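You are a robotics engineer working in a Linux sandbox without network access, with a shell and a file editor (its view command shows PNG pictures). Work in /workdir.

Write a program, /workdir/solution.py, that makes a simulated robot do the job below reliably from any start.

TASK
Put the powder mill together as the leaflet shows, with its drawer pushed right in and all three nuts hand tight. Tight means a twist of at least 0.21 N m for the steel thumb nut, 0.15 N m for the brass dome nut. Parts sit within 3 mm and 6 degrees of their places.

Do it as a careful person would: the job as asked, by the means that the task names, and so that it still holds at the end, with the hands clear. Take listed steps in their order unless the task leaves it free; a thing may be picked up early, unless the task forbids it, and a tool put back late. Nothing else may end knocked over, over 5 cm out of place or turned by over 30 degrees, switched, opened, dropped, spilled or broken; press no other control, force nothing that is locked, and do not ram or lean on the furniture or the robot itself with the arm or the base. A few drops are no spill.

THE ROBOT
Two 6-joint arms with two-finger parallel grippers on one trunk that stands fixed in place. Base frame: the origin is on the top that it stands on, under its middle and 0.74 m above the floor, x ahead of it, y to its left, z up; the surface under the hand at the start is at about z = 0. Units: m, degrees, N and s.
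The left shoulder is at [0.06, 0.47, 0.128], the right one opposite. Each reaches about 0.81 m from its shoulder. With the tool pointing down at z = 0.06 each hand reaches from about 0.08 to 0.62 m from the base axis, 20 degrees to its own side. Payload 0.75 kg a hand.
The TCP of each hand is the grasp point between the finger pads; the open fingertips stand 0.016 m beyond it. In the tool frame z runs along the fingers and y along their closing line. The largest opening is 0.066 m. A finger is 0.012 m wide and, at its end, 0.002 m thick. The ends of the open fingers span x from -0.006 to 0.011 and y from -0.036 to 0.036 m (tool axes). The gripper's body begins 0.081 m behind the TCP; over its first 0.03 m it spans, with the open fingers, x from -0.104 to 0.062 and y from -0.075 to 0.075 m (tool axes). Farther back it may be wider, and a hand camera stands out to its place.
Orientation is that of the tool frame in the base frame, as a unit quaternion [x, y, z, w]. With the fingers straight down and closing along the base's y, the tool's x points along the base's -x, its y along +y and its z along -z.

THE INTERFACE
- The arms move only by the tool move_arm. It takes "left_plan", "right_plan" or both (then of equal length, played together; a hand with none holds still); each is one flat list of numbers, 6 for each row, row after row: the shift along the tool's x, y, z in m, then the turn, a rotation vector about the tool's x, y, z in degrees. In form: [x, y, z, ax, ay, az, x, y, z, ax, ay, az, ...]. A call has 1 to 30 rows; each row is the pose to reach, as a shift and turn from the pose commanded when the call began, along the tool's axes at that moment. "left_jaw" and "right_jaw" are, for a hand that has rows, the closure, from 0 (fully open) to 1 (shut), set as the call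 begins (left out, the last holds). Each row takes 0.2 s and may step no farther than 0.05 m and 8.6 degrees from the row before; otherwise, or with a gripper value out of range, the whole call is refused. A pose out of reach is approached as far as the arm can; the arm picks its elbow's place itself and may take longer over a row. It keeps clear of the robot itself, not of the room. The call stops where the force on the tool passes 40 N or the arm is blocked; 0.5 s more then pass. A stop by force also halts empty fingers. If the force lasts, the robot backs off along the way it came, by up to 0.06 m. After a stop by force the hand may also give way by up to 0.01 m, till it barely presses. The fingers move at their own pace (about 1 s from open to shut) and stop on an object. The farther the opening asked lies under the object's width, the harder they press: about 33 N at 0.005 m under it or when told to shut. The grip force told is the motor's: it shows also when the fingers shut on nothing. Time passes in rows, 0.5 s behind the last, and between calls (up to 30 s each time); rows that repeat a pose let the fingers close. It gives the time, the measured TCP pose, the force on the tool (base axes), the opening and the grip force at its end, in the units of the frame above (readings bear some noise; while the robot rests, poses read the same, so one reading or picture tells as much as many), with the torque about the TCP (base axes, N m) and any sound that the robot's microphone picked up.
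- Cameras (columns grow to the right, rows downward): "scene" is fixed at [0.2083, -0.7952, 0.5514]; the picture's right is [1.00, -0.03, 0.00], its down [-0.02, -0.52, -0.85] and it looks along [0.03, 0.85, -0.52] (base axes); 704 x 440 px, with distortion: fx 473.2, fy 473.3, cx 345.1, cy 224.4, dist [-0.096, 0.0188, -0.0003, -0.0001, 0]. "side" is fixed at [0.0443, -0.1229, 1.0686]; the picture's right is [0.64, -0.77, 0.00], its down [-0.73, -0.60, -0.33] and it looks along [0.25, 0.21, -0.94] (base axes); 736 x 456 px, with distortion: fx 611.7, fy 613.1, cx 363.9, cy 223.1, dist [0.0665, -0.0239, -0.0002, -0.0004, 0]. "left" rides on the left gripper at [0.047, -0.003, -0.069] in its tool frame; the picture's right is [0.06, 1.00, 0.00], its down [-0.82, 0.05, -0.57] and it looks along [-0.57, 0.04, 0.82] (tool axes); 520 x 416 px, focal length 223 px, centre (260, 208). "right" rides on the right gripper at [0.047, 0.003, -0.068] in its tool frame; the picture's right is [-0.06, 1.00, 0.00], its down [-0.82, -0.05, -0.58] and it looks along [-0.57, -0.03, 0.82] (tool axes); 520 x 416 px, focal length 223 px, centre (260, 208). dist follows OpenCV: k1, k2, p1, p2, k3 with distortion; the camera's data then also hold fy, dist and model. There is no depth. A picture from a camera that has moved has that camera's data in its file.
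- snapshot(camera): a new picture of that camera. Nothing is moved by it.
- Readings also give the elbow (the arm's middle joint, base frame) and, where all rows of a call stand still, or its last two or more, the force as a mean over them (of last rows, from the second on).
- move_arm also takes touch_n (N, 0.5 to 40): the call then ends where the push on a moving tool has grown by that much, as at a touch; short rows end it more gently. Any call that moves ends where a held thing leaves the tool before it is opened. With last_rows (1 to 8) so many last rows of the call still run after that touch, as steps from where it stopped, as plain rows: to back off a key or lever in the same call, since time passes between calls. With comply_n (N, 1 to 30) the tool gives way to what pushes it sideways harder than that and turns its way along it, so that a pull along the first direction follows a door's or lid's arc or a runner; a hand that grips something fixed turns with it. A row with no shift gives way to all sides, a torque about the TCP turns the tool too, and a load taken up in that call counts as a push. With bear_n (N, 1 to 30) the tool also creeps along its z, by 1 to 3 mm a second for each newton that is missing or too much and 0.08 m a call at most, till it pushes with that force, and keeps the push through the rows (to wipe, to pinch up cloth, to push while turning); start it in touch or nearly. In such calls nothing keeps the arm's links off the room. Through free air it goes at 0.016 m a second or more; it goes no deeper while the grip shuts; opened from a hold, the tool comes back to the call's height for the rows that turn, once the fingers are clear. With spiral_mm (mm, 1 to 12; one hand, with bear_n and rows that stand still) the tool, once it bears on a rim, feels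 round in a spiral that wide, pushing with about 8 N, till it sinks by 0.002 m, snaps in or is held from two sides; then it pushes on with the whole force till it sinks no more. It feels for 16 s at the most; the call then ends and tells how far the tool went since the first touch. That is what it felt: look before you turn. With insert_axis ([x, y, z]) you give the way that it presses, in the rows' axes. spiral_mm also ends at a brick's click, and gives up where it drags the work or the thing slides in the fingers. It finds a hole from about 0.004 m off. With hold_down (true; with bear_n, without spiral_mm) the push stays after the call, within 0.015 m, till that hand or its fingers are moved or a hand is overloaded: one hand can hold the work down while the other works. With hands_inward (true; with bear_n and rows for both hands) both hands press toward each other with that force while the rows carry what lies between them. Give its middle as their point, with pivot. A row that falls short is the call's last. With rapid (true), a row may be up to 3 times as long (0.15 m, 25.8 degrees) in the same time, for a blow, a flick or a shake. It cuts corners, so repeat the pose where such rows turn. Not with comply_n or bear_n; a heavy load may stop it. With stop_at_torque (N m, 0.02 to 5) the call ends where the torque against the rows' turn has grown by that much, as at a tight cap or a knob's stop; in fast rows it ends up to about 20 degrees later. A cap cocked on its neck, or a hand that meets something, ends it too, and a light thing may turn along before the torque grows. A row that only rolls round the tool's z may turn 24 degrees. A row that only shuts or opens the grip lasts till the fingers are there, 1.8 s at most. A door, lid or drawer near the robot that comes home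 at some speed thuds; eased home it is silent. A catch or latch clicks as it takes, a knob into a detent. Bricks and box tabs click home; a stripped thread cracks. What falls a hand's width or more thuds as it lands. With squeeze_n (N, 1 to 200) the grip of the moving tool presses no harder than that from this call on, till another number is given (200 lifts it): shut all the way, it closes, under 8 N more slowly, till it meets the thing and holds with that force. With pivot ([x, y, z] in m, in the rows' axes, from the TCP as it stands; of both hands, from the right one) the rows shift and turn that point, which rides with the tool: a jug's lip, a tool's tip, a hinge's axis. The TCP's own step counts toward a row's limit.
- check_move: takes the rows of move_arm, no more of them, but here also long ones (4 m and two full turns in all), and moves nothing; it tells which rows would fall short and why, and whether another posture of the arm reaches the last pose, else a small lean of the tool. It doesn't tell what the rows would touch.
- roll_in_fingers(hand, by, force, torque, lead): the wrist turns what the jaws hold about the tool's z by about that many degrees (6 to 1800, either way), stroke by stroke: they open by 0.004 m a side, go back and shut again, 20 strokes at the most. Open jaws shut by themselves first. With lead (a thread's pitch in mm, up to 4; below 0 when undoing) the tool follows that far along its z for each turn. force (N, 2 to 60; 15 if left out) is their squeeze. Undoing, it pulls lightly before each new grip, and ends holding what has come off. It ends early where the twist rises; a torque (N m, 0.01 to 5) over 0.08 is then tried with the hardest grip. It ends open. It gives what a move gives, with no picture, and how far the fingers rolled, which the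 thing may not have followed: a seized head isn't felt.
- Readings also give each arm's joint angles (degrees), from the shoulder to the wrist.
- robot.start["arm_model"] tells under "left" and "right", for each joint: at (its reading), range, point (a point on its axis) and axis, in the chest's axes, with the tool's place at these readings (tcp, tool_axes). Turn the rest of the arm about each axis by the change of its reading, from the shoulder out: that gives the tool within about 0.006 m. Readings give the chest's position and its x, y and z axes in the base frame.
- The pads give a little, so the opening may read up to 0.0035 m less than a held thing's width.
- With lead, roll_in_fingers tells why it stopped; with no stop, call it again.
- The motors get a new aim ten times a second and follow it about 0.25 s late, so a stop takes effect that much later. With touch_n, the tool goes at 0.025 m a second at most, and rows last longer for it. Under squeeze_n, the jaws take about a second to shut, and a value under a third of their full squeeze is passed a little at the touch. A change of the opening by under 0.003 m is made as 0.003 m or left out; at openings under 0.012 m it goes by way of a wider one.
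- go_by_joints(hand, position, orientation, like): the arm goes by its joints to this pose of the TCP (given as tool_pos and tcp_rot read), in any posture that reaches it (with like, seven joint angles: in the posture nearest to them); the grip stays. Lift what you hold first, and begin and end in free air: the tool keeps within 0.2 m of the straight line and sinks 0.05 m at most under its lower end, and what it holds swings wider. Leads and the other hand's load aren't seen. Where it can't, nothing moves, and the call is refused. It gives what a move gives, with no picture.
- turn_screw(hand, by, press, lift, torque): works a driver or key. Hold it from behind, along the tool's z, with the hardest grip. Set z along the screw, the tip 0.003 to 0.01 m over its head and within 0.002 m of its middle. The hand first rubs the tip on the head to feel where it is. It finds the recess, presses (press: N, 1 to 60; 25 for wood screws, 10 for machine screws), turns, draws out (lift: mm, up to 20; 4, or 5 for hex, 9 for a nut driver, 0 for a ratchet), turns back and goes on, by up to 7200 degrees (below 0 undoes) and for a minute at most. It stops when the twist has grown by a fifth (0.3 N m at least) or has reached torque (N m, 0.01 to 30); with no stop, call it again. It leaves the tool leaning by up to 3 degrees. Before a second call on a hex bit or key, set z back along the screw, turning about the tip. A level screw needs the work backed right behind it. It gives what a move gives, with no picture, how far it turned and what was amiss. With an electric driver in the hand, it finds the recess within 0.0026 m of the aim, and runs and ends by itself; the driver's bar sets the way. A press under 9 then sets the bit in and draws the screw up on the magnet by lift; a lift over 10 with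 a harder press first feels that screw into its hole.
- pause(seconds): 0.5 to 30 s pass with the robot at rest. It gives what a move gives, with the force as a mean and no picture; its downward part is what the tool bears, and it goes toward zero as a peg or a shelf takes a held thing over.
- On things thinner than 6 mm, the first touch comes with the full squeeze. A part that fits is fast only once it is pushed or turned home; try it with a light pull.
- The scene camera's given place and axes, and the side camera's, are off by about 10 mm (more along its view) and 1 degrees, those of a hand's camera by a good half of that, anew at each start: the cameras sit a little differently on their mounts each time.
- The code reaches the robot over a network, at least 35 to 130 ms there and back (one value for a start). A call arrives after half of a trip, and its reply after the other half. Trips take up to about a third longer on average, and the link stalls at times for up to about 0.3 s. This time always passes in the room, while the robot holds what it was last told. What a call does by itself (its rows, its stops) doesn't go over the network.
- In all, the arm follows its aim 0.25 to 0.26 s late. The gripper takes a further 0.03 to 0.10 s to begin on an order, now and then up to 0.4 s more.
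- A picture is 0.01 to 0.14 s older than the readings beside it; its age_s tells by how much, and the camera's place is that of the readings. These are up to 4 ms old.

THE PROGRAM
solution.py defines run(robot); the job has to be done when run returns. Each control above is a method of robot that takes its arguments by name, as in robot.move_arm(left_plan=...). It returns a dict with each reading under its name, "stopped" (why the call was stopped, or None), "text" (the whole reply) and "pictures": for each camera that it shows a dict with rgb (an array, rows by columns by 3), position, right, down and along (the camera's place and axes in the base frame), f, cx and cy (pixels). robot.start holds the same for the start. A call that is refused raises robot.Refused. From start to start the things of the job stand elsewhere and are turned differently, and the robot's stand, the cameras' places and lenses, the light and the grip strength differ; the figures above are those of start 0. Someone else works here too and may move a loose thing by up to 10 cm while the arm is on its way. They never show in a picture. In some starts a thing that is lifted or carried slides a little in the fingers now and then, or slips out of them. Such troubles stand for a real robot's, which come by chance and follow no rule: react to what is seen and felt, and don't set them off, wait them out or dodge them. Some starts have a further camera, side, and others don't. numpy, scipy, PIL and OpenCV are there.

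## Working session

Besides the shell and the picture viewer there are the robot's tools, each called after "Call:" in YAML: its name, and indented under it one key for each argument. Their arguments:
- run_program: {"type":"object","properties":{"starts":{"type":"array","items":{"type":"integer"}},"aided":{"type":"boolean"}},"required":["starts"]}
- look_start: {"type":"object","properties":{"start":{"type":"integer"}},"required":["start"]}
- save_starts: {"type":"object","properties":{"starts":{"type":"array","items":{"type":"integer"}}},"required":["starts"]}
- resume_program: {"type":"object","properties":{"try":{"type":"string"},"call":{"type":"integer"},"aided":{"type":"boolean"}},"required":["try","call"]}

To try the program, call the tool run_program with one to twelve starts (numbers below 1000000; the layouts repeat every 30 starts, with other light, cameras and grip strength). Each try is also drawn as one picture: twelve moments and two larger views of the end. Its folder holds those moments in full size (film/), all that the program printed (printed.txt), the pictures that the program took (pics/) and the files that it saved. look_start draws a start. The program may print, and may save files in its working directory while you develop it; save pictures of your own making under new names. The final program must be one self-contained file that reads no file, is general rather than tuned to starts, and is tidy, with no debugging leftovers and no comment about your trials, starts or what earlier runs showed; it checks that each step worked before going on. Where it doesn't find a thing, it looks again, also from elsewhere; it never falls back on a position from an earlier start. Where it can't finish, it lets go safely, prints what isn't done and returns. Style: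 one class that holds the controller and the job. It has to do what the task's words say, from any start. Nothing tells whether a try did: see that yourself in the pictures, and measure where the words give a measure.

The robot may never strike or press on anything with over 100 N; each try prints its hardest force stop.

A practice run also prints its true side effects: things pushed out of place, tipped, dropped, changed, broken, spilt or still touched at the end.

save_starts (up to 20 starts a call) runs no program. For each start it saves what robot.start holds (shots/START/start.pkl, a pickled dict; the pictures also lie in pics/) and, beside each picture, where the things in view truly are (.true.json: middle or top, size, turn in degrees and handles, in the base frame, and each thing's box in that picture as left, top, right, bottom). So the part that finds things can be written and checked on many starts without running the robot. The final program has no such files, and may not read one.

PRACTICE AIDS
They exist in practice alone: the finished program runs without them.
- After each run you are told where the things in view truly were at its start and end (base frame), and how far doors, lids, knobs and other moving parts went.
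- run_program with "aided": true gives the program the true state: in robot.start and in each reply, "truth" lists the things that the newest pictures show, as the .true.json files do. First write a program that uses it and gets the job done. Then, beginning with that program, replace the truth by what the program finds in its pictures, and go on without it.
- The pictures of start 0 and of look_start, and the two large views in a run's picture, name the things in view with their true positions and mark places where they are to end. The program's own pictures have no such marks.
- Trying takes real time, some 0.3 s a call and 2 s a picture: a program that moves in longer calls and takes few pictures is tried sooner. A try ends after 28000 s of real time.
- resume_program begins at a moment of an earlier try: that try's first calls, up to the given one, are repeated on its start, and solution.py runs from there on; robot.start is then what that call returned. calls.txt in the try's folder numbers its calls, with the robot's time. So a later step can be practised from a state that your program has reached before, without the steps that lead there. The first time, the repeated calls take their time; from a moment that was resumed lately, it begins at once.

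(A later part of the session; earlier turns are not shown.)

```bash
cd /workdir; cat src/80_job.py; cat dev/harness.py dev/t12.py dev/build.py dev/ovs.py dev/helpers.py
```

```text
    # ------------------------------------------------------------------ the steps

    def seat(self, name):
        """Where a part belongs in the mill."""
        side = {'thumb nut 1': 1, 'thumb nut 2': -1}.get(name, 0)
        return (self.pose(self.things['mill']) @ shift(0, side * POST * MM, HANDLING[kind_of(name)].level)
                @ turn('z', 90 if name == 'bridge bar' else 0))

    def confirm(self, arm, part, seat):
        """Checks by a picture that a part lies on its seat; from then on it belongs to the mill."""
        yaws = 2 * (len(HANDLING[part.kind].turns) < 3)
        for _ in range(3):
            self.attach(part, self.things['mill'], seat(), FIXED)
            if self.see(arm, part, spread(0.8, 0.8, 1, 1, 1, yaws)):
                off = self.offset(part, seat())
                if np.linalg.norm(off[:3]) < 3 * MM and np.linalg.norm(off[3:]) < 6:
                    self.attach(part, self.things['mill'], seat() @ turn('z', off[5]), FIXED)
                    return
            self.slide(arm, shift(z=0.015) @ self.pose(arm) @ turn('z', 15 * np.sign(arm.side * arm.joints[5])))
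        self.attach(part, None, seat(), FIXED)
        raise Mishap(f'the {part.name} is not on its seat')

    def put_in(self, name):
        """Takes a part and lowers it on to its seat, or on to the start of its thread."""
        def seat(angle):
            return self.seat(name) @ shift(z=way.thread) @ turn('z', angle)

        part, way = self.things[name], HANDLING[kind_of(name)]
        angles, tries = way.turns, NUDGES
        if name == 'crank':
            flats = heading(inverse(self.seat(name)) @ self.pose(self.things['spindle']))
            angles, tries = flats + np.array(HEX_TURNS), TWISTS
        grip = self.fetch(part, [seat(angle) for angle in angles])
        place = functools.partial(seat, angles[grip.seat])
        self.bring(grip.arm, place, way.entries - way.thread)
        self.lower(grip.arm, place, tries)
        self.release(grip.arm)
        self.confirm(grip.arm, part, place)

    def start_drawer(self):
        """Clears the front of the mill and sets the drawer down with its nose in the opening."""
        def seat(x=DRAWER_STARTED):
            return self.seat('drawer') @ shift(x=x)

        drawer = self.things['drawer']
        for part in self.loose_parts():
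            points = apply(inverse(self.pose(self.things['mill'])) @ self.pose(part), part.shape.skin)
            inside = (points > DOORWAY.min(0)) & (points < DOORWAY.max(0))
            if part is not drawer and inside[:, :2].all(1).any() and not self.set_aside(part):
                raise Mishap(f'the {part.name} is in the way of the drawer')
        arm = self.fetch(drawer, [seat()]).arm
        self.bring(arm, lambda: seat(DRAWER_OUT), [0])
        self.press(arm, seat(DRAWER_OUT), push=1.5 * MM)
        self.slide(arm, self.carry(arm, seat()), stride=3 * MM, free=False)
        self.check_load(arm)
        if self.offset(drawer, seat())[0] < -6 * MM:
            raise Mishap('the drawer catches at the opening')
        reached = self.offset(drawer, seat()) * [1, 1, 0, 0, 0, 1]
        self.release(arm)
        self.attach(drawer, self.things['mill'], seat() @ twist(reached), FIXED)

    def shut_drawer(self):
        """Takes the drawer by its knob and guides it right in."""
        def home():
            return self.seat('drawer') @ shift(x=DRAWER_HOME)

        drawer = self.things['drawer']
        grip = min(self.rate_grips(drawer, [home() @ shift(x=-6 * MM)], 0.04, [KNOB]),
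                   key=lambda grip: grip.cost + grip.take + grip.put)
        if grip.take + grip.put == np.inf:
            raise Mishap("the drawer's knob is out of reach")
        self.take(drawer, grip)
        self.check_load(grip.arm)
        self.press(grip.arm, home(), axis=0, push=6 * MM, way=-1)
        self.release(grip.arm)
        self.confirm(grip.arm, drawer, home)

    # ------------------------------------------------------------------ the nuts

    def over_nut(self, arm, name, height, wound=-STROKE):
        """The tool's pose for turning a nut that stands this far over its seat."""
        centre = apply(self.seat(name), np.array([0, 0, height + NUTS[kind_of(name)].pads]))
        x, y, _ = centre - shoulder(arm.side)
        for lean in np.arange(0, 12, 0.5):
            joints = self.joints_for(arm, shift(*centre) @ turn('z', np.degrees(np.arctan2(y, x)))
                                     @ turn('y', -lean) @ DOWN @ shift(z=-PAD[2, 3]))
            if joints[2] > 26:
                break
        return self.tool(arm, np.r_[joints[:5], -arm.side * wound])

    def wound(self, arm):
        """How far the hand is turned clockwise from the middle of its range."""
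        return -arm.side * arm.joints[5]

    def grip_nut(self, arm, name, height, wound=-STROKE):
        hold = HANDLING[kind_of(name)].pinches[0]
        self.roll(arm, wound - self.wound(arm))
        self.look(arm)
        self.settle(arm, self.over_nut(arm, name, height, wound), 1.0 * MM, stride=0.006)
        self.set_jaws(arm, 0)
        if abs(arm.width + 1.5 * MM - hold.width) > 3.5 * MM:
            raise Mishap(f'the fingers missed the {name}')

    def twist_felt(self, arm, reply):
        return np.dot(reply[arm.name + '_moment'], self.pose(arm)[:3, 2])

    def draw_up(self, arm, nut, idle):
        """Turns a snug nut on in small steps, to the twist aimed at or until the fingers slip.

        idle is the twist that reads when the nut turns freely. Returns the twist that it bore.
        """
        twists, width, place = [0, 0], arm.width, self.pose(arm)[:3, 3]
        while self.wound(arm) < STROKE and np.mean(twists[-2:]) < nut.aim:
            twists.append(self.twist_felt(arm, self.roll(arm, nut.step, step=3, rest=3)) - idle)
            if abs(arm.width - width) > 1 * MM or np.linalg.norm(self.pose(arm)[:3, 3] - place) > 2.5 * MM:
                break
        return np.mean(np.sort(twists)[-2:])

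    def block_crank(self, arm):
        """Holds the shut fingers in the crank's way, so that the spindle can't turn along."""
        crank = heading(self.pose(self.things['crank']))
        angle = next(angle for angle in arm.side * np.array([95, 115, 75]) if abs(wrapped(angle - crank)) > 19.9)
        stop = shift(*self.pose(self.things['mill'])[:2, 3]) @ turn('z', angle) @ CRANK_STOP
        self.travel(arm, stop @ shift(z=-0.05), 0, alone=False)
        self.look(arm)
        self.settle(arm, stop, 2 * MM)
        return angle

    def tighten(self, name):
        """Screws a nut down stroke by stroke and draws it up hand tight."""
        part, nut, way = self.things[name], NUTS[kind_of(name)], HANDLING[kind_of(name)]
        arm = min(self.arms, key=lambda arm: np.linalg.norm(self.seat(name)[:3, 3] - shoulder(arm.side)))
        height, idle = self.offset(part, self.seat(name))[2], []
        self.travel(arm, shift(z=0.022) @ self.over_nut(arm, name, height), ajar(way.pinches[0]))
        self.grip_nut(arm, name, height)
        if name == 'dome nut':
            stop = self.block_crank(self.other(arm))
        for _ in range(16):
            start = self.wound(arm)
            reply = self.roll(arm, STROKE - start, step=16, stop_at_torque=0.1)
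            height = max(0, height - nut.pitch * (self.wound(arm) - start) / 360)
            self.attach(part, self.things['mill'], self.seat(name) @ shift(z=height), FIXED)
            if not reply['stopped']:
                idle.append(self.twist_felt(arm, reply))
            elif self.draw_up(arm, nut, np.median(idle or [0.05])) > nut.enough:
                break
            self.set_jaws(arm, ajar(way.pinches[0]))
            self.grip_nut(arm, name, height)
        else:
            raise Mishap(f'the {name} does not get tight')
        self.set_jaws(arm, ajar(way.pinches[0]))
        if name == 'dome nut':
            self.slide(self.other(arm), self.pose(self.other(arm)) @ shift(z=-0.06))
            self.park(self.other(arm))
            self.swing_crank(arm, stop + 12)
        self.slide(arm, shift(z=0.03) @ self.pose(arm))
        self.confirm(arm, part, lambda: self.seat(name))

    def swing_crank(self, arm, start):
        """Turns the crank by the tight dome nut from this direction to the one in the leaflet."""
        goal = self.seat('crank') @ turn('z', CRANK_POINTS)
        self.grip_nut(arm, 'dome nut', 0)
        self.roll(arm, (start - heading(goal)) % 360, step=11)
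        self.set_jaws(arm, ajar(HANDLING['dome nut'].pinches[0]))
        self.attach(self.things['crank'], self.things['mill'], goal, FIXED)

    # ------------------------------------------------------------------ the whole job

    def prepare(self):
        """Finds where each camera sits on its gripper."""
        for arm in self.arms:
            self.regain_aim(arm)
            if not self.calibrate_mount(self.as_picture(arm, self.snapshot(arm))):
                raise Mishap(f'the {arm.name} fingers are not seen')

    def free_hands(self):
        """Puts down what the hands hold and draws them back."""
        for arm in self.arms:
            self.regain_aim(arm)
            if arm.load:
                self.slide(arm, shift(z=max(0.01, 0.2 - self.pose(arm.load)[2, 3])) @ self.pose(arm))
                self.set_down(arm, self.spot_for_load(arm))
            elif self.pose(arm)[2, 3] < 0.26:
                self.set_jaws(arm, min(OPENING, arm.width + 9 * MM))
                self.slide(arm, self.pose(arm) @ shift(z=-0.05))

    def spot_for_load(self, arm):
        """The free spot on which a hand most easily puts down what it holds."""
        part, reliefs = arm.load, grown(self.relief())
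        grip = Record(arm=arm, hold=arm.hold, grasp=inverse(self.held(arm)))
        spots = [spot @ turn('z', angle) for spot in self.free_spots(part, np.zeros(3))
                 for angle in HANDLING[part.kind].turns[::3]]
        effort, which = self.easiest(grip, spots, 0.04, reliefs, ajar)
        if effort == np.inf:
            raise Mishap(f'there is no room to put down the {part.name}')
        return spots[which]

    def steps(self):
        def put(name):
            return f'put in the {name}', lambda: self.put_in(name)

        def tighten(name):
            return f'tighten the {name}', lambda: self.tighten(name)

        return [('find the cameras', self.prepare), ('look over the bench', self.survey),
                ('start the drawer', self.start_drawer), ('push the drawer in', self.shut_drawer),
                put('ring burr'), put('spindle'), put('hopper'), put('bridge bar'),
                put('thumb nut 1'), put('thumb nut 2'), tighten('thumb nut 1'), tighten('thumb nut 2'),
                put('collar'), put('crank'), put('dome nut'), tighten('dome nut'),
                ('clear the hands', lambda: [self.park(arm) for arm in self.arms])]

    def attempt(self, title, step):
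        """Does a step; after a mishap, frees the hands, looks round and tries again."""
        for again in range(5):
            try:
                if again:
                    self.free_hands()
                    self.search()
                step()
                return True
            except (Mishap, self.robot.Refused) as mishap:
                print(f'{title}: {mishap}')
        return False

    def run(self):
        steps = self.steps()
        while steps and self.attempt(*steps[0]):
            del steps[0]
        if steps:
            self.attempt('let go', self.free_hands)
            print('Not done: ' + '; '.join(title for title, _ in steps))
        else:
            print('The mill is put together.')


def run(robot):
    MillAssembly(robot).run()
import pickle, os, time, traceback
from PIL import Image
np.set_printoptions(linewidth=200,suppress=True,precision=2)
U=np.array([1000,1000,1000,1,1,1.])
RESUME=None; VERBOSE=1; OVERLAY=True
class Spy:
    def __init__(s,robot,n=0): s.r=robot; s.n=n; s.start=robot.start; s.Refused=robot.Refused; s.truth=robot.start.get('truth'); s.last=robot.start
    def __getattr__(s,k):
        f=getattr(s.r,k)
        def call(**a):
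            s.n+=1; rep=f(**a)
            if rep.get('truth'): s.truth=rep['truth']
            if 't' in rep: s.last=rep
            extra={x:v for x,v in rep.items() if not x.startswith(('left_','right_','chest')) and x not in('text','pictures','truth','t','taken') and 'allow a turn' not in x and v is not None}
            if extra: print(f'  #{s.n} {k}',str(extra)[:300])
            return rep
        return call
NAMES={'powder drawer':'drawer','ring burr':'ring burr','burr spindle':'spindle','brass hopper':'hopper','green bridge bar':'bridge bar','cream spacer collar':'collar','red crank':'crank','steel thumb nut':'thumb nut','brass dome nut':'dome nut'}
def truepose(t):
    k=NAMES[t['name']]; x,y=t['centre'][:2]; z=t['foot_top_z'][0]; yaw=t['yaw']
    if k=='drawer': return shift(x,y,z)@turn('z',yaw+90)@shift(x=.0087)
    if k=='crank': return shift(x,y,z)@turn('z',yaw)@shift(x=-.0367)
    return shift(x,y,z)@turn('z',yaw)
class Dev(MillAssembly):
    def __init__(s,robot):
        if RESUME:
            d=pickle.load(open(RESUME,'rb')); n=d.pop('n'); s.__dict__.update(d); s.robot=Spy(robot,n)
            for t in s.things.values():
                if t.kind in SHAPES: t.shape=SHAPES[t.kind]
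        else: super().__init__(Spy(robot))
        s.pic=None
    def checkpoint(s,tag):
        d={k:v for k,v in s.__dict__.items() if k not in('robot','pic')}; d['n']=s.robot.n
        sh={n:t.shape for n,t in s.things.items()}
        for t in s.things.values():
            if t.kind in SHAPES: t.shape=None
        pickle.dump(d,open(f'ck_{tag}.pkl','wb'))
        for n,t in s.things.items(): t.shape=sh[n]
        print(f'== checkpoint {tag} call {s.robot.n} t={s.robot.last["t"]}',flush=True)
    def fit(s,thing,picture,*a,**k):
        p0=inverse(s.pose(picture.arm.camera,picture))@s.pose(thing,picture)
        r=super().fit(thing,picture,*a,**k)
        if r is not None and (VERBOSE>1 or (VERBOSE and (thing.name!='mill' or not r or thing.surprise>3))):
            d=untwist(inverse(p0)@inverse(s.pose(picture.arm.camera,picture))@s.pose(thing,picture))*U
            print(f'  #{getattr(picture,"n",s.robot.n)} fit {thing.name} {r} a={thing.agreement:.2f} s={thing.surprise:.1f} n={thing.count} d={np.round(d,1)}')
        return r
    def look(s,arm):
        s.flush(); s.pic=super().look(arm); s.pic.n=s.robot.n; return s.pic
    def send(s,*a,**k):
        s.flush(); return super().send(*a,**k)
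    def flush(s):
        p,s.pic=s.pic,None
        if p is None or not OVERLAY: return
        C=inverse(s.pose(p.arm.camera,p)); sc=[(t.shape,C@s.pose(t,p)) for t in s.things.values()]
        os.makedirs('ov',exist_ok=True)
        E=[project(p,apply(M,visible_edges(p,sh,M,sc[:k]+sc[k+1:])[0])) for k,(sh,M) in enumerate(sc)]
        pickle.dump(dict(rgb=p.rgb,free=np.packbits(p.free),focal=p.focal,edges=np.vstack([np.empty((0,2))]+E),poses={n:(t.kind,M) for (n,t),(_,M) in zip(s.things.items(),sc)},cam=inverse(C),tool=s.pose(p.arm,p),joints=p.joints[p.arm.name],arm=p.arm.name,width=p.width,truth=s.robot.truth),open(f'ov/{p.n:04d}.pkl','wb'))
    def report(s):
        for a in s.arms: print(a.name,'base',s.state[a.slot[:6]]*U,'off',s.state[a.slot[6:12]],'eye',s.state[a.camera.slot]*U,'\n   sag',a.sag,'play',a.play)
    def truth(s,kind):
        for t in s.robot.truth or []:
            if NAMES.get(t["name"])==kind and (kind!="thumb nut" or t["centre"][2]>.012):
                m=inverse(s.pose(s.things['mill'])) if 'mill' in s.things else np.eye(4)
                print('  truth',kind,'mill frame',np.round(apply(m,np.array(t['centre']))*1000,1),'z',t['foot_top_z'],'yaw',round(t['yaw']-heading(inverse(m)),1),'tilt',t['tilt'])
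def guarded(d,f):
    try: f(d)
    except Exception: traceback.print_exc(file=__import__('sys').stdout)
    d.flush()
TRUE={v:k for k,v in NAMES.items()}
class Full(Dev):
    done=0
    def steps(s): return super().steps()[s.done:]
    def tr(s,name):
        """true pose of a part in the true mill frame"""
        T=[truepose(t) if abs(t['tilt'])<60 else None for t in s.robot.truth or [] if t['name']==TRUE.get(kind_of(name))]
        if not hasattr(s,'M'):
            for t in s.robot.truth or []:
                if t['name']=='burr spindle' and t['foot_top_z'][0]<.01: s.M=shift(*t['centre'][:2])@turn('z',t['yaw']+90)@shift(-.04,-.275)
        if not T or not hasattr(s,'M') or name not in s.things: return '-'
        e=inverse(s.pose(s.things['mill']))@s.pose(s.things[name]); L=[t for t in s.robot.truth if t['name']==TRUE[kind_of(name)]]
        t=min(L,key=lambda t:np.linalg.norm((inverse(s.M)@truepose(t))[:3,3]-e[:3,3])); P=inverse(s.M)@truepose(t)
        return f'true {np.round(P[:3,3]*1000,1)} y{heading(P):.0f} t{t["tilt"]} est {np.round(e[:3,3]*1000,1)} y{heading(e):.0f} t{tilt(e):.1f}'
    def attempt(s,title,step):
        print('=====',title,'#',s.robot.n,flush=True); r=super().attempt(title,step)
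        if r and title!='let go':
            s.done+=1; s.flush(); s.checkpoint(f'{s.done:02d}')
        return r
    def look(s,arm):
        p=super().look(arm); s.tr('spindle'); return p
    def take(s,part,g):
        print(f' take {part.name} {g.arm.name} pinch {g.hold.point*1000} cost {g.cost:.1f}+{g.take:.1f}+{g.put:.1f}'); super().take(part,g); print('  taken w',g.arm.width,s.tr(part.name))
    def check_load(s,arm,*a):
        try: super().check_load(arm,*a)
        finally:
            if arm.load: print('     load',s.tr(arm.load.name),'w',arm.width)
    def press(s,arm,*a,**k):
        r=super().press(arm,*a,**k); print(f'  press left {r*1000:.1f} F',s.robot.last[arm.name+'_force']); return r
    def confirm(s,arm,part,seat):
        try: super().confirm(arm,part,seat)
        finally: print('  CONFIRM',part.name,s.tr(part.name))
    def twist_felt(s,arm,reply):
        r=super().twist_felt(arm,reply); print(f'    twist {r:.2f} wound {s.wound(arm):.0f} w {arm.width} tcp',np.round(apply(inverse(s.pose(s.things["mill"])),s.pose(arm)[:3,3])*1000,1)); return r
    def draw_up(s,arm,nut,idle):
        r=super().draw_up(arm,nut,idle); print(f'  DRAWN {r:.2f} idle {idle:.2f}'); return r
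    def grip_nut(s,arm,name,*a):
        super().grip_nut(arm,name,*a); print('   regrip w',arm.width,s.tr(name))
    def locate(s,names,pics):
        super().locate(names,pics); print(' located',*[f'{n}{np.round(s.pose(s.things[n])[:2,3]*1000)}' for n in names])
def run(robot): guarded(Full(robot),Full.run)
import glob,sys
src=''.join(open(f).read() for f in sorted(glob.glob('/workdir/src/[1-9]*.py')))
if len(sys.argv)>1 and sys.argv[1]!='final':
    src+='\n'+open('/workdir/dev/harness.py').read()+'\n'+open('/workdir/dev/'+sys.argv[1]+'.py').read()
    for a in sys.argv[2:]: src+='\n'+a+'\n'
compile(src,'solution.py','exec'); open('/workdir/solution.py','w').write(src); print(len(src.splitlines()),'lines')
"""ovs.py run n n n... : overlays, plain beside marked"""
import sys,pickle,numpy as np,cv2
from lib import tile,dots
run=sys.argv[1]; ims=[]; sc=float(sys.argv[2])
for n in sys.argv[3:]:
    d=pickle.load(open(f'/workdir/runs/{run}/ov/{int(n):04d}.pkl','rb')); im=cv2.resize(d['rgb'],None,fx=sc,fy=sc,interpolation=cv2.INTER_CUBIC)
    dots(im,d['edges'],sc,r=int(9)); cv2.putText(im,n,(5,20),0,.7,(255,255,0),2); ims.append(im)
tile(ims,max(1,int(1600/520/sc)),'/workdir/tmp/a.png')
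def where(s,part,seat):
    d=untwist(inverse(seat)@s.pose(part))*U; return np.round(d,1)
def bring(s,name,seats,clear,entry,through=(),leans=LEANS):
    part=s.things[name]
    plan=s.plan_move(part,seats(),clear+.004,leans,through); print(name,plan.arm.name,round(plan.cost,1),plan.lean,plan.turn,plan.seat)
    arm=plan.arm
    assert s.pick(part,plan); s.slide(arm,shift(z=.035)@s.pose(arm)); s.check_load(arm); s.truth(part.kind); print('   est',s.pose(part)[:3,3]*1000,tilt(s.pose(part)))
    seat=lambda:seats()[plan.seat]
    s.travel(arm,s.carry(arm,seat()@shift(z=clear))); s.check_load(arm)
    s.hover(arm,seat,entry+.004); s.truth(part.kind); print(where(s,part,seat()))
    return arm,part,seat
def finish(s,arm,part,seat,doubt,rise=.03):
    s.check_load(arm); s.truth(part.kind); print(where(s,part,seat()))
    s.release(arm,rise); s.attach(part,s.things['mill'],seat(),doubt); s.fit(part,s.look(arm)); s.truth(part.kind); print(where(s,part,seat()))
    s.checkpoint(part.name.replace(' ',''))
def millseats(s,z,turns=ANY_TURN,x=0,y=0): return lambda:[s.pose(s.things['mill'])@shift(x,y,z)@turn('z',t) for t in turns]
def tr(s,name):
    return [(t['foot_top_z'][0],round(t['yaw'],1),t['tilt']) for t in s.robot.truth if t['name']==name]
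def twistof(s,arm): return float(np.dot(s.robot.last[arm.name+'_moment'],s.pose(arm)[:3,2]))
def show(s,arm,tag):
    print(tag,'t',s.robot.last['t'],'tcp',np.round(apply(inverse(s.pose(s.things['mill'])),s.pose(arm)[:3,3])*1000,1),'roll %.1f lag %.2f'%(arm.joints[5],(arm.aim-arm.joints)[5]),'w',arm.width,'tw %.2f'%twistof(s,arm),tr(s,'brass dome nut'),tr(s,'red crank'))
def over_nut(s,arm,centre):
    x,y,_=centre-shoulder(arm.side)
    for lean in np.arange(0,12,.5):
        tool=shift(*centre)@turn('z',np.degrees(np.arctan2(y,x)))@turn('y',-lean)@DOWN@shift(z=-.009)
        if s.joints_for(arm,tool)[2]>26: break
    return tool
```

```bash
cd /workdir; ls runs | tail -8; ls runs/024_start41 | head -30; grep -v "stops so far" runs/024_start41/printed.txt | awk '/tighten the thumb nut 1/{f=1} f' | head -90 | cut -c1-220
```

```text
023_start143
023_start144
023_start148
023_start149
024_start30
024_start32
024_start35
024_start41
calls.txt
ck_01.pkl
ck_02.pkl
ck_03.pkl
ck_04.pkl
ck_05.pkl
ck_06.pkl
ck_07.pkl
ck_08.pkl
ck_09.pkl
ck_10.pkl
film
film.png
ov
pics
printed.txt
solution.py
===== tighten the thumb nut 1 # 418
   regrip w 0.0266 true [  0.1  52.3 149. ] y-93 t0 est [  0.  52. 149.] y-120 t0.0
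    twist -0.06 wound 159 w 0.0263 tcp [  0.5  52.2 166.1]
   regrip w 0.0266 true [  0.1  52.3 148. ] y-47 t0 est [  0.  52. 148.] y-0 t0.0
    twist -0.07 wound 160 w 0.0266 tcp [  1.6  52.3 168.5]
   regrip w 0.027 true [  0.1  52.3 147. ] y-7 t0 est [  0.   52.  146.9] y-0 t0.0
    twist -0.03 wound 160 w 0.027 tcp [  1.2  52.5 166.2]
   regrip w 0.0263 true [  0.1  52.3 146. ] y34 t0 est [  0.   52.  145.9] y-0 t0.0
    twist -0.07 wound 159 w 0.0263 tcp [  0.6  52.8 162.2]
   regrip w 0.027 true [  0.1  52.3 145. ] y76 t0 est [  0.   52.  144.9] y0 t0.0
    twist -0.04 wound 159 w 0.027 tcp [  1.   52.7 165.7]
   regrip w 0.0266 true [  0.1  52.3 144. ] y117 t0 est [  0.   52.  143.8] y-0 t0.0
    twist -0.05 wound 159 w 0.0263 tcp [  1.2  52.4 161.8]
   regrip w 0.0266 true [  0.1  52.3 143. ] y162 t0 est [  0.   52.  142.8] y0 t0.0
  #478 move_arm {'stopped': 'stopped in row 19 (left hand): the torque grew by the amount asked; the commanded pose is now the measured one', 'stopped in row 19 (left hand)': 'the torque grew by the amount asked; the com
    twist -0.11 wound 107 w 0.0241 tcp [  8.2  55.8 161.2]
    twist -0.19 wound 111 w 0.0237 tcp [  9.1  55.8 161.3]
  DRAWN 0.00 idle -0.05
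   regrip w 0.0263 true [  0.1  52.3 143. ] y65 t0 est [  0.  52. 142.] y-0 t0.0
  #488 move_arm {'stopped': 'stopped in row 11 (left hand): the torque grew by the amount asked; the commanded pose is now the measured one', 'stopped in row 11 (left hand)': 'the torque grew by the amount asked; the com
    twist -0.28 wound 7 w 0.0263 tcp [  0.2  53.2 161.2]
    twist -0.33 wound 12 w 0.0266 tcp [  0.3  53.3 161.1]
    twist -0.36 wound 17 w 0.0266 tcp [  0.3  53.9 160.7]
    twist -0.16 wound 23 w 0.0266 tcp [  0.3  55.3 160.7]
    twist -0.23 wound 27 w 0.0263 tcp [  0.2  56.2 160.7]
  DRAWN 0.00 idle -0.05
   regrip w 0.027 true [  0.1  52.3 142. ] y-102 t0 est [  0.  52. 142.] y-0 t0.0
  #503 move_arm {'stopped': 'stopped in row 2 (left hand): the torque grew by the amount asked; the commanded pose is now the measured one', 'stopped in row 2 (left hand)': 'the torque grew by the amount asked; the comma
    twist -0.21 wound -151 w 0.0263 tcp [  0.6  53.3 162.5]
    twist -0.36 wound -147 w 0.0263 tcp [  0.7  53.5 162.5]
    twist -0.41 wound -142 w 0.0263 tcp [  0.7  53.2 162.6]
    twist -0.46 wound -138 w 0.0263 tcp [  0.8  52.9 162.7]
    twist -0.38 wound -132 w 0.0266 tcp [  0.6  52.  162.6]
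    twist -0.36 wound -127 w 0.027 tcp [  0.3  50.8 162.7]
  DRAWN 0.00 idle -0.05
   regrip w 0.027 true [  0.1  52.3 142. ] y-105 t0 est [ -0.  52. 142.] y-0 t0.0
  #519 move_arm {'stopped': 'stopped in row 2 (left hand): the torque grew by the amount asked; the commanded pose is now the measured one', 'stopped in row 2 (left hand)': 'the torque grew by the amount asked; the comma
    twist -0.21 wound -152 w 0.027 tcp [  0.5  53.9 159.4]
    twist -0.13 wound -147 w 0.0266 tcp [  0.6  53.9 159.4]
    twist -0.18 wound -142 w 0.0263 tcp [  0.6  54.2 159.6]
    twist -0.38 wound -138 w 0.0263 tcp [  0.7  54.2 159.6]
    twist -0.32 wound -133 w 0.0266 tcp [  0.9  54.4 159.6]
    twist -0.27 wound -127 w 0.027 tcp [  1.   54.5 159.6]
    twist -0.16 wound -122 w 0.027 tcp [  1.4  54.9 159.6]
    twist -0.15 wound -117 w 0.0266 tcp [  1.6  55.  159.6]
    twist -0.13 wound -112 w 0.0266 tcp [  2.   55.2 159.5]
    twist -0.32 wound -108 w 0.0263 tcp [  2.4  55.4 159.6]
  DRAWN 0.00 idle -0.05
   regrip w 0.027 true [  0.1  52.3 142. ] y-106 t0 est [ -0.  52. 142.] y-0 t0.0
  #539 move_arm {'stopped': 'stopped in row 2 (left hand): the torque grew by the amount asked; the commanded pose is now the measured one', 'stopped in row 2 (left hand)': 'the torque grew by the amount asked; the comma
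    twist -0.20 wound -154 w 0.027 tcp [  0.6  53.6 163.8]
    twist -0.14 wound -148 w 0.0266 tcp [  0.6  53.4 163.8]
    twist -0.08 wound -143 w 0.0263 tcp [  0.6  53.  164. ]
    twist -0.29 wound -139 w 0.0263 tcp [  0.7  53.5 163.9]
    twist -0.41 wound -134 w 0.0263 tcp [  0.6  52.8 163.9]
    twist -0.43 wound -129 w 0.0266 tcp [  0.5  52.  164. ]
    twist -0.28 wound -124 w 0.027 tcp [  0.1  50.7 164.1]
    twist -0.16 wound -118 w 0.0263 tcp [ -0.5  49.7 164. ]
  DRAWN 0.00 idle -0.05
   regrip w 0.0266 true [  0.1  52.3 142. ] y-108 t0 est [  0.  52. 142.] y0 t0.0
  #557 move_arm {'stopped': 'stopped in row 2 (left hand): the torque grew by the amount asked; the commanded pose is now the measured one', 'stopped in row 2 (left hand)': 'the torque grew by the amount asked; the comma
    twist -0.23 wound -152 w 0.027 tcp [  0.5  52.6 162.2]
    twist -0.20 wound -147 w 0.027 tcp [  0.5  52.6 162.2]
    twist -0.16 wound -142 w 0.0263 tcp [  0.4  52.5 162.2]
    twist -0.26 wound -137 w 0.0263 tcp [  0.4  52.7 162.2]
    twist -0.40 wound -133 w 0.0263 tcp [  0.5  52.  162.2]
    twist -0.35 wound -127 w 0.0266 tcp [  0.2  51.4 162. ]
    twist -0.34 wound -122 w 0.027 tcp [ -0.1  50.4 162.1]
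    twist -0.20 wound -117 w 0.0263 tcp [ -1.2  49.4 162. ]
  DRAWN 0.00 idle -0.05
   regrip w 0.0266 true [  0.1  52.3 142. ] y-109 t0 est [  0.  52. 142.] y-0 t0.0
  #572 move_arm {'stopped': 'stopped in row 2 (left hand): the torque grew by the amount asked; the commanded pose is now the measured one', 'stopped in row 2 (left hand)': 'the torque grew by the amount asked; the comma
    twist -0.18 wound -154 w 0.0255 tcp [  1.9  47.5 160.3]
    twist -0.22 wound -149 w 0.0252 tcp [  1.2  46.4 160.4]
    twist -0.29 wound -144 w 0.0248 tcp [  0.8  45.1 160.4]
  DRAWN 0.00 idle -0.05
   regrip w 0.0266 true [  0.1  52.3 142. ] y-109 t0 est [  0.  52. 142.] y-0 t0.0
  #582 move_arm {'stopped': 'stopped in row 2 (left hand): the torque grew by the amount asked; the commanded pose is now the measured one', 'stopped in row 2 (left hand)': 'the torque grew by the amount asked; the comma
    twist -0.27 wound -154 w 0.027 tcp [  0.3  53.7 160.4]
    twist -0.21 wound -149 w 0.027 tcp [  0.4  53.6 160.2]
    twist -0.16 wound -144 w 0.0266 tcp [  0.5  54.3 160.3]
    twist -0.14 wound -138 w 0.0263 tcp [  0.6  54.  160.3]
    twist -0.30 wound -134 w 0.0263 tcp [  0.7  54.2 160.3]
    twist -0.27 wound -129 w 0.0266 tcp [  0.9  54.4 160.3]
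    twist -0.25 wound -124 w 0.027 tcp [  1.1  54.3 160.2]
    twist -0.25 wound -119 w 0.027 tcp [  1.6  55.1 160.2]
    twist -0.16 wound -114 w 0.027 tcp [  1.8  55.  160.2]
    twist -0.12 wound -108 w 0.0266 tcp [  2.6  55.6 160.7]
  DRAWN 0.00 idle -0.05
   regrip w 0.0266 true [  0.1  52.3 142. ] y-110 t0 est [  0.  52. 142.] y-0 t0.0
```

```bash
cd /workdir; head -120 runs/024_start41/printed.txt | cut -c1-200; head -30 runs/024_start41/calls.txt; tail -5 runs/024_start41/calls.txt
```

```text
===== find the cameras # 0
  #2 fit fingers True a=0.84 s=1.7 n=250 d=[-7.6  0.4  4.3  0.4  0.1  0.3]
  #4 fit fingers True a=0.85 s=1.5 n=272 d=[ 1.   3.  -2.1 -0.2  0.3  0.5]
== checkpoint 01 call 4 t=1.9
===== look over the bench # 4
 located stand[395. 232.] drawer[187. 126.] ring burr[170. 292.] hopper[343.  94.] bridge bar[ 149. -177.] thumb nut 1[ 294. -161.] thumb nut 2[ 391. -157.] collar[360. -90.] crank[440. -24.] dome nut
== checkpoint 02 call 29 t=35.2
===== start the drawer # 29
 take drawer left pinch [-20.   0.  24.] cost 0.0+0.8+1.5
  #32 fit drawer True a=0.84 s=1.2 n=499 d=[ 0.2  0.2 -0.6 -0.   0.1  0. ]
  #37 fit drawer True a=0.83 s=0.8 n=521 d=[ 0.1 -0.  -0.1  0.   0.  -0. ]
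  taken w 0.0551 true [-140.5  125.2    0. ] y100 t0 est [-141.8  126.9    0. ] y101 t0.0
  #44 fit drawer True a=0.75 s=1.0 n=440 d=[ 0.3 -0.1 -0.5  0.4  0.1 -1.2]
     load true [-140.7  126.2   24. ] y100 t1 est [-141.2  127.9   24.8] y100 t1.1 w 0.0551
  #46 fit drawer True a=0.75 s=0.7 n=450 d=[-0.1 -0.1 -0.  -0.1 -0.2  0.1]
     load true [-102.3   -0.    13. ] y0 t0 est [-102.1    0.3   13.1] y0 t0.6 w 0.0551
  #51 fit drawer True a=0.74 s=0.4 n=448 d=[ 0. -0.  0. -0.  0.  0.]
     load true [-101.6    1.3   13. ] y1 t0 est [-101.8    1.6   12.5] y1 t0.2 w 0.0551
  #56 fit drawer True a=0.75 s=0.3 n=447 d=[-0. -0. -0. -0. -0. -0.]
     load true [-101.6    1.2   12. ] y0 t0 est [-101.8    1.4   11.4] y0 t0.2 w 0.0551
  #61 fit drawer True a=0.74 s=0.3 n=449 d=[-0. -0. -0. -0.  0.  0.]
     load true [-102.3    0.1   11. ] y1 t0 est [-102.    1.   11.] y0 t0.1 w 0.0551
  #66 fit drawer True a=0.76 s=0.2 n=447 d=[ 0.  -0.  -0.   0.   0.1 -0. ]
     load true [-101.3    0.2   13. ] y0 t0 est [-101.1    1.2   12.3] y-0 t0.0 w 0.0551
  press left 1.4 F [1.4, -3.2, 5.6]
  #69 fit drawer True a=0.63 s=0.7 n=213 d=[ 0.1  0.1  0.2  0.  -0.2  0.3]
     load true [-67.6   0.8   8. ] y0 t0 est [-67.8   1.3   7.4] y0 t0.2 w 0.0551
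== checkpoint 03 call 71 t=109.3
===== push the drawer in # 71
 take drawer right pinch [-59.    0.   18.8] cost 1.5+3.0+3.9
  #74 fit drawer True a=0.69 s=0.6 n=264 d=[ 0.1 -0.5 -0.1  0.  -0.1 -0.4]
  #79 fit drawer True a=0.70 s=0.5 n=209 d=[ 0.3  0.   0.   0.  -0.   0.1]
  taken w 0.0166 true [-67.6   0.8   8. ] y0 t0 est [-67.5   1.2   7.7] y-0 t0.0
  #85 fit drawer True a=0.63 s=1.3 n=91 d=[-1.2  0.   0.6  0.  -0.3  0.1]
     load true [-67.6   0.8   8. ] y0 t0 est [-69.1   1.3   8.1] y0 t0.2 w 0.0166
  press left 1.3 F [-4.2, 14.1, -0.5]
  #102 fit drawer True a=0.56 s=1.0 n=177 d=[ 0.1  0.1  0.9 -0.1 -0.3  0.2]
  CONFIRM drawer true [-7.9  0.2  8. ] y0 t0 est [-8.  -0.   7.7] y0 t0.0
== checkpoint 04 call 102 t=148.3
===== put in the ring burr # 102
 take ring burr left pinch [ 0.  0. 16.] cost 0.0+0.7+4.5
  #105 fit ring burr True a=0.83 s=0.7 n=265 d=[ 0.5  0.4  0.4  0.   0.1 -0. ]
  #107 fit ring burr True a=0.78 s=0.8 n=297 d=[ 0.2  0.4  0.2  0.   0.  -0. ]
  taken w 0.0451 true [-192.  284.    0.] y-85 t0 est [-190.5  285.1   -0. ] y-48 t0.0
  #111 fit ring burr True a=0.62 s=0.4 n=286 d=[-0.   0.  -0.4 -0.4  0.  -0. ]
     load true [-192.2  285.    30. ] y-85 t0 est [-190.9  285.6   29.5] y-48 t0.4 w 0.0451
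  #113 fit ring burr True a=0.71 s=0.3 n=286 d=[-0.1  0.   0.1  0.1  0.2  0. ]
     load true [ 0.8  0.1 89. ] y-97 t1 est [-1.   0.8 89.8] y-60 t0.9 w 0.0451
  #118 fit ring burr True a=0.68 s=1.6 n=290 d=[ 0.   0.   0.1  0.1 -1.3 -0. ]
     load true [-1.6 -2.5 87. ] y-97 t0 est [-2.1 -2.1 87.5] y-60 t1.3 w 0.0451
  #123 fit ring burr True a=0.70 s=0.7 n=291 d=[-0.   0.   0.1  0.1 -0.5 -0. ]
     load true [-0.7 -2.3 88. ] y-97 t1 est [-1.4 -2.1 88.4] y-60 t0.6 w 0.0451
  #128 fit ring burr True a=0.67 s=0.5 n=292 d=[-0.  -0.   0.1  0.1 -0.1  0. ]
     load true [-0.7 -2.3 90. ] y-97 t1 est [-1.5 -2.2 90.8] y-60 t0.6 w 0.0451
  #133 fit ring burr True a=0.71 s=0.3 n=291 d=[ 0.  -0.  -0.   0.  -0.1  0. ]
     load true [-0.1 -0.1 86. ] y-97 t2 est [-1.1 -0.2 87.4] y-60 t0.1 w 0.0451
  #138 fit ring burr True a=0.72 s=0.2 n=293 d=[-0.   0.  -0.   0.1  0.   0. ]
     load true [-0.7 -2.3 74. ] y-97 t2 est [-1.2 -2.4 76.4] y-60 t0.3 w 0.0451
  #143 fit ring burr True a=0.74 s=0.2 n=292 d=[-0.   0.   0.   0.   0.1  0. ]
     load true [ 0.1 -1.1 72. ] y-97 t2 est [-1.6 -1.1 73.7] y-60 t0.2 w 0.0451
  #148 fit ring burr True a=0.75 s=0.2 n=293 d=[ 0.   0.   0.   0.  -0.1  0. ]
     load true [ 0.1 -1.1 73. ] y-97 t2 est [-1.  -0.5 74. ] y-60 t0.0 w 0.0451
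  press left -0.2 F [11.0, -25.9, 3.3]
  #153 fit ring burr True a=0.78 s=1.1 n=256 d=[-0.1  0.   0.6  0.1 -1.1  0. ]
     load true [ 0.8  0.1 62. ] y-98 t0 est [ 0.1 -0.1 62.2] y-60 t1.3 w 0.0451
  #156 fit ring burr True a=0.86 s=1.4 n=247 d=[-0.1  0.2  1.3  0.2 -0.3  0. ]
  CONFIRM ring burr true [ 0.8  0.1 62. ] y-98 t0 est [ 0. -0. 62.] y-60 t0.0
== checkpoint 05 call 156 t=199.6
===== put in the spindle # 156
 take spindle left pinch [  0.   0. 119.] cost 0.5+0.8+1.6
  #158 fit spindle True a=0.58 s=0.5 n=145 d=[-0.7  0.4 -0.2 -0.  -0.  -0. ]
  #162 fit spindle True a=0.62 s=0.9 n=169 d=[ 0.1  0.1 -0.   0.  -0.  -0. ]
  taken w 0.0096 true [ 39.6 276.9   8. ] y-90 t1 est [ 41.6 277.    7.5] y-30 t0.0
  #169 fit spindle True a=0.64 s=1.1 n=137 d=[ 1.4 -0.9 -0.6 -0.5 -0.6 -0. ]
     load true [ 39.6 276.9  40. ] y-90 t1 est [ 40.9 276.3  38.3] y-30 t0.7 w 0.0096
  #171 fit spindle True a=0.48 s=0.5 n=136 d=[-0.2  0.4 -0.   0.2  0.1  0. ]
     load true [  0.8  -4.  100. ] y-120 t0 est [ 0.3 -4.5 98.1] y-60 t0.3 w 0.0096
  #176 fit spindle True a=0.53 s=0.2 n=138 d=[ 0.2 -0.1  0.1 -0.  -0.1 -0. ]
     load true [ 0.3 -2.  91. ] y-120 t0 est [ 0.3 -3.1 89. ] y-60 t0.4 w 0.0096
  #181 fit spindle True a=0.49 s=0.2 n=138 d=[-0.   0.1  0.1  0.  -0.   0. ]
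     load true [ 0.1 -1.1 93. ] y-120 t0 est [ 0.4 -2.6 91.6] y-60 t0.6 w 0.0096
  #186 fit spindle True a=0.49 s=0.6 n=136 d=[ 0.5  0.2  0.1  0.1 -0.3 -0. ]
     load true [-2.5  1.4 90. ] y-120 t1 est [-2.6  0.7 89. ] y-60 t0.3 w 0.0096
  #191 fit spindle True a=0.49 s=0.5 n=136 d=[-0.1  0.1  0.2  0.  -0.   0. ]
     load true [-1.1 -0.3 91. ] y-120 t0 est [-1.1 -1.5 89.9] y-60 t0.2 w 0.0096
  #196 fit spindle True a=0.54 s=0.2 n=136 d=[ 0.   0.   0.1  0.  -0.  -0. ]
     load true [ 1.5 -2.8 68. ] y-120 t0 est [ 1.8 -4.  66.7] y-60 t0.7 w 0.0096
  #201 fit spindle True a=0.58 s=0.4 n=137 d=[-0.3  0.2  0.   0.1  0.1  0. ]
     load true [ 1.1  3.3 64. ] y-120 t1 est [-0.   3.9 63.2] y-60 t0.9 w 0.0096
  #206 fit spindle True a=0.55 s=0.5 n=135 d=[ 0.7  0.   0.1  0.  -0.4 -0. ]
     load true [ 0.8  0.1 67. ] y-120 t1 est [ 1.  -0.6 66.9] y-60 t0.5 w 0.0096
  press left -0.9 F [-11.9, 22.7, -6.8]
  #212 fit spindle True a=0.60 s=0.2 n=135 d=[-0.7 -0.   0.   0.   0.3  0. ]
     load true [ 0.8  0.1 50. ] y-120 t0 est [ 0.3 -0.6 48.9] y-60 t0.3 w 0.0096
  #215 fit spindle True a=0.45 s=0.7 n=161 d=[-0.2 -0.4 -0.3 -0.2 -0.1  0. ]
  CONFIRM spindle true [ 0.8  0.1 50. ] y-120 t0 est [-0.  0. 50.] y-60 t0.0
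== checkpoint 06 call 215 t=251.4
===== put in the hopper # 215
 take hopper left pinch [ 0.  41.4 46. ] cost 2.0+1.1+2.6
  #217 fit hopper True a=0.80 s=0.6 n=398 d=[-0.7  1.  -0.1 -0.   0.   0. ]
  #222 fit hopper True a=0.80 s=0.4 n=494 d=[ 0.2  0.   0.  -0.   0.   0. ]
  taken w 0.0044 true [ 24.6 132.9   0. ] y-90 t0 est [ 19.2 130.3  -0. ] y12 t0.0
  #228 fit hopper True a=0.77 s=3.9 n=482 d=[ 5.2  1.1 -0.1 -0.3  0.4  0.3]
     load true [ 25.5 133.1  33. ] y-90 t0 est [ 25.3 133.1  32.6] y13 t0.1 w 0.0044
  #231 fit hopper True a=0.74 s=0.2 n=481 d=[ 0.   0.  -0.1  0.  -0.   0. ]
     load true [ -1.1  -0.3 202. ] y32 t1 est [ -2.8   1.1 201.9] y135 t0.9 w 0.0044
  #236 fit hopper True a=0.76 s=0.2 n=481 d=[-0.   0.  -0.   0.   0.1  0. ]
     load true [ -1.6   1.6 197. ] y32 t1 est [ -1.9   1.2 196.9] y135 t0.3 w 0.0044
  #241 fit hopper True a=0.75 s=0.1 n=483 d=[ 0.  0. -0.  0. -0. -0.]
     load true [  0.3  -2.  200. ] y32 t0 est [  0.8  -0.9 198.1] y135 t0.3 w 0.0044
  #246 fit hopper True a=0.81 s=0.2 n=465 d=[ 0.  0.  0.  0. -0.  0.]
     load true [  0.6   1.1 122. ] y32 t0 est [  0.3   1.1 122.8] y135 t0.1 w 0.0044
  #249 fit hopper True a=0.82 s=0.3 n=415 d=[-0.1  0.   0.   0.   0.2  0. ]
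     load true [ 0.1 -1.1 88. ] y31 t0 est [-0.3 -0.7 87.2] y135 t0.3 w 0.0044
  press left -1.2 F [-1.1, -3.7, 8.8]
  #255 fit hopper True a=0.80 s=1.5 n=369 d=[ 0.2 -0.4  0.9 -0.5 -0.2  0. ]
     load true [ 1.1 -0.8 70. ] y32 t0 est [ 1.  -1.  69.4] y135 t0.5 w 0.0044
  #258 fit hopper True a=0.90 s=1.3 n=321 d=[-1.   0.3  0.1  0.4  0.1  0. ]
  CONFIRM hopper true [ 1.1 -0.8 70. ] y32 t0 est [ 0. -0. 70.] y135 t0.0
== checkpoint 07 call 258 t=297.8
1 0.8 s go_by_joints
2 0.9 s snapshot
3 1.9 s go_by_joints
4 2.0 s snapshot
5 4.8 s move_arm
6 8.1 s move_arm
7 8.2 s snapshot
8 9.7 s move_arm
9 9.9 s snapshot
10 13.2 s move_arm
11 13.3 s snapshot
12 15.0 s move_arm
13 15.1 s snapshot
14 16.9 s move_arm
15 16.9 s snapshot
16 19.9 s move_arm
17 20.0 s snapshot
18 23.3 s move_arm
19 23.4 s snapshot
20 25.0 s move_arm
21 25.1 s snapshot
22 28.5 s move_arm
23 28.6 s snapshot
24 30.4 s move_arm
25 30.5 s snapshot
26 32.2 s move_arm
27 32.3 s snapshot
28 35.2 s move_arm
29 35.3 s snapshot
30 67.9 s move_arm
1611 1977.2 s move_arm
1612 1978.0 s go_by_joints
1613 1979.1 s move_arm
1614 1980.8 s move_arm
1615 1981.6 s go_by_joints
```

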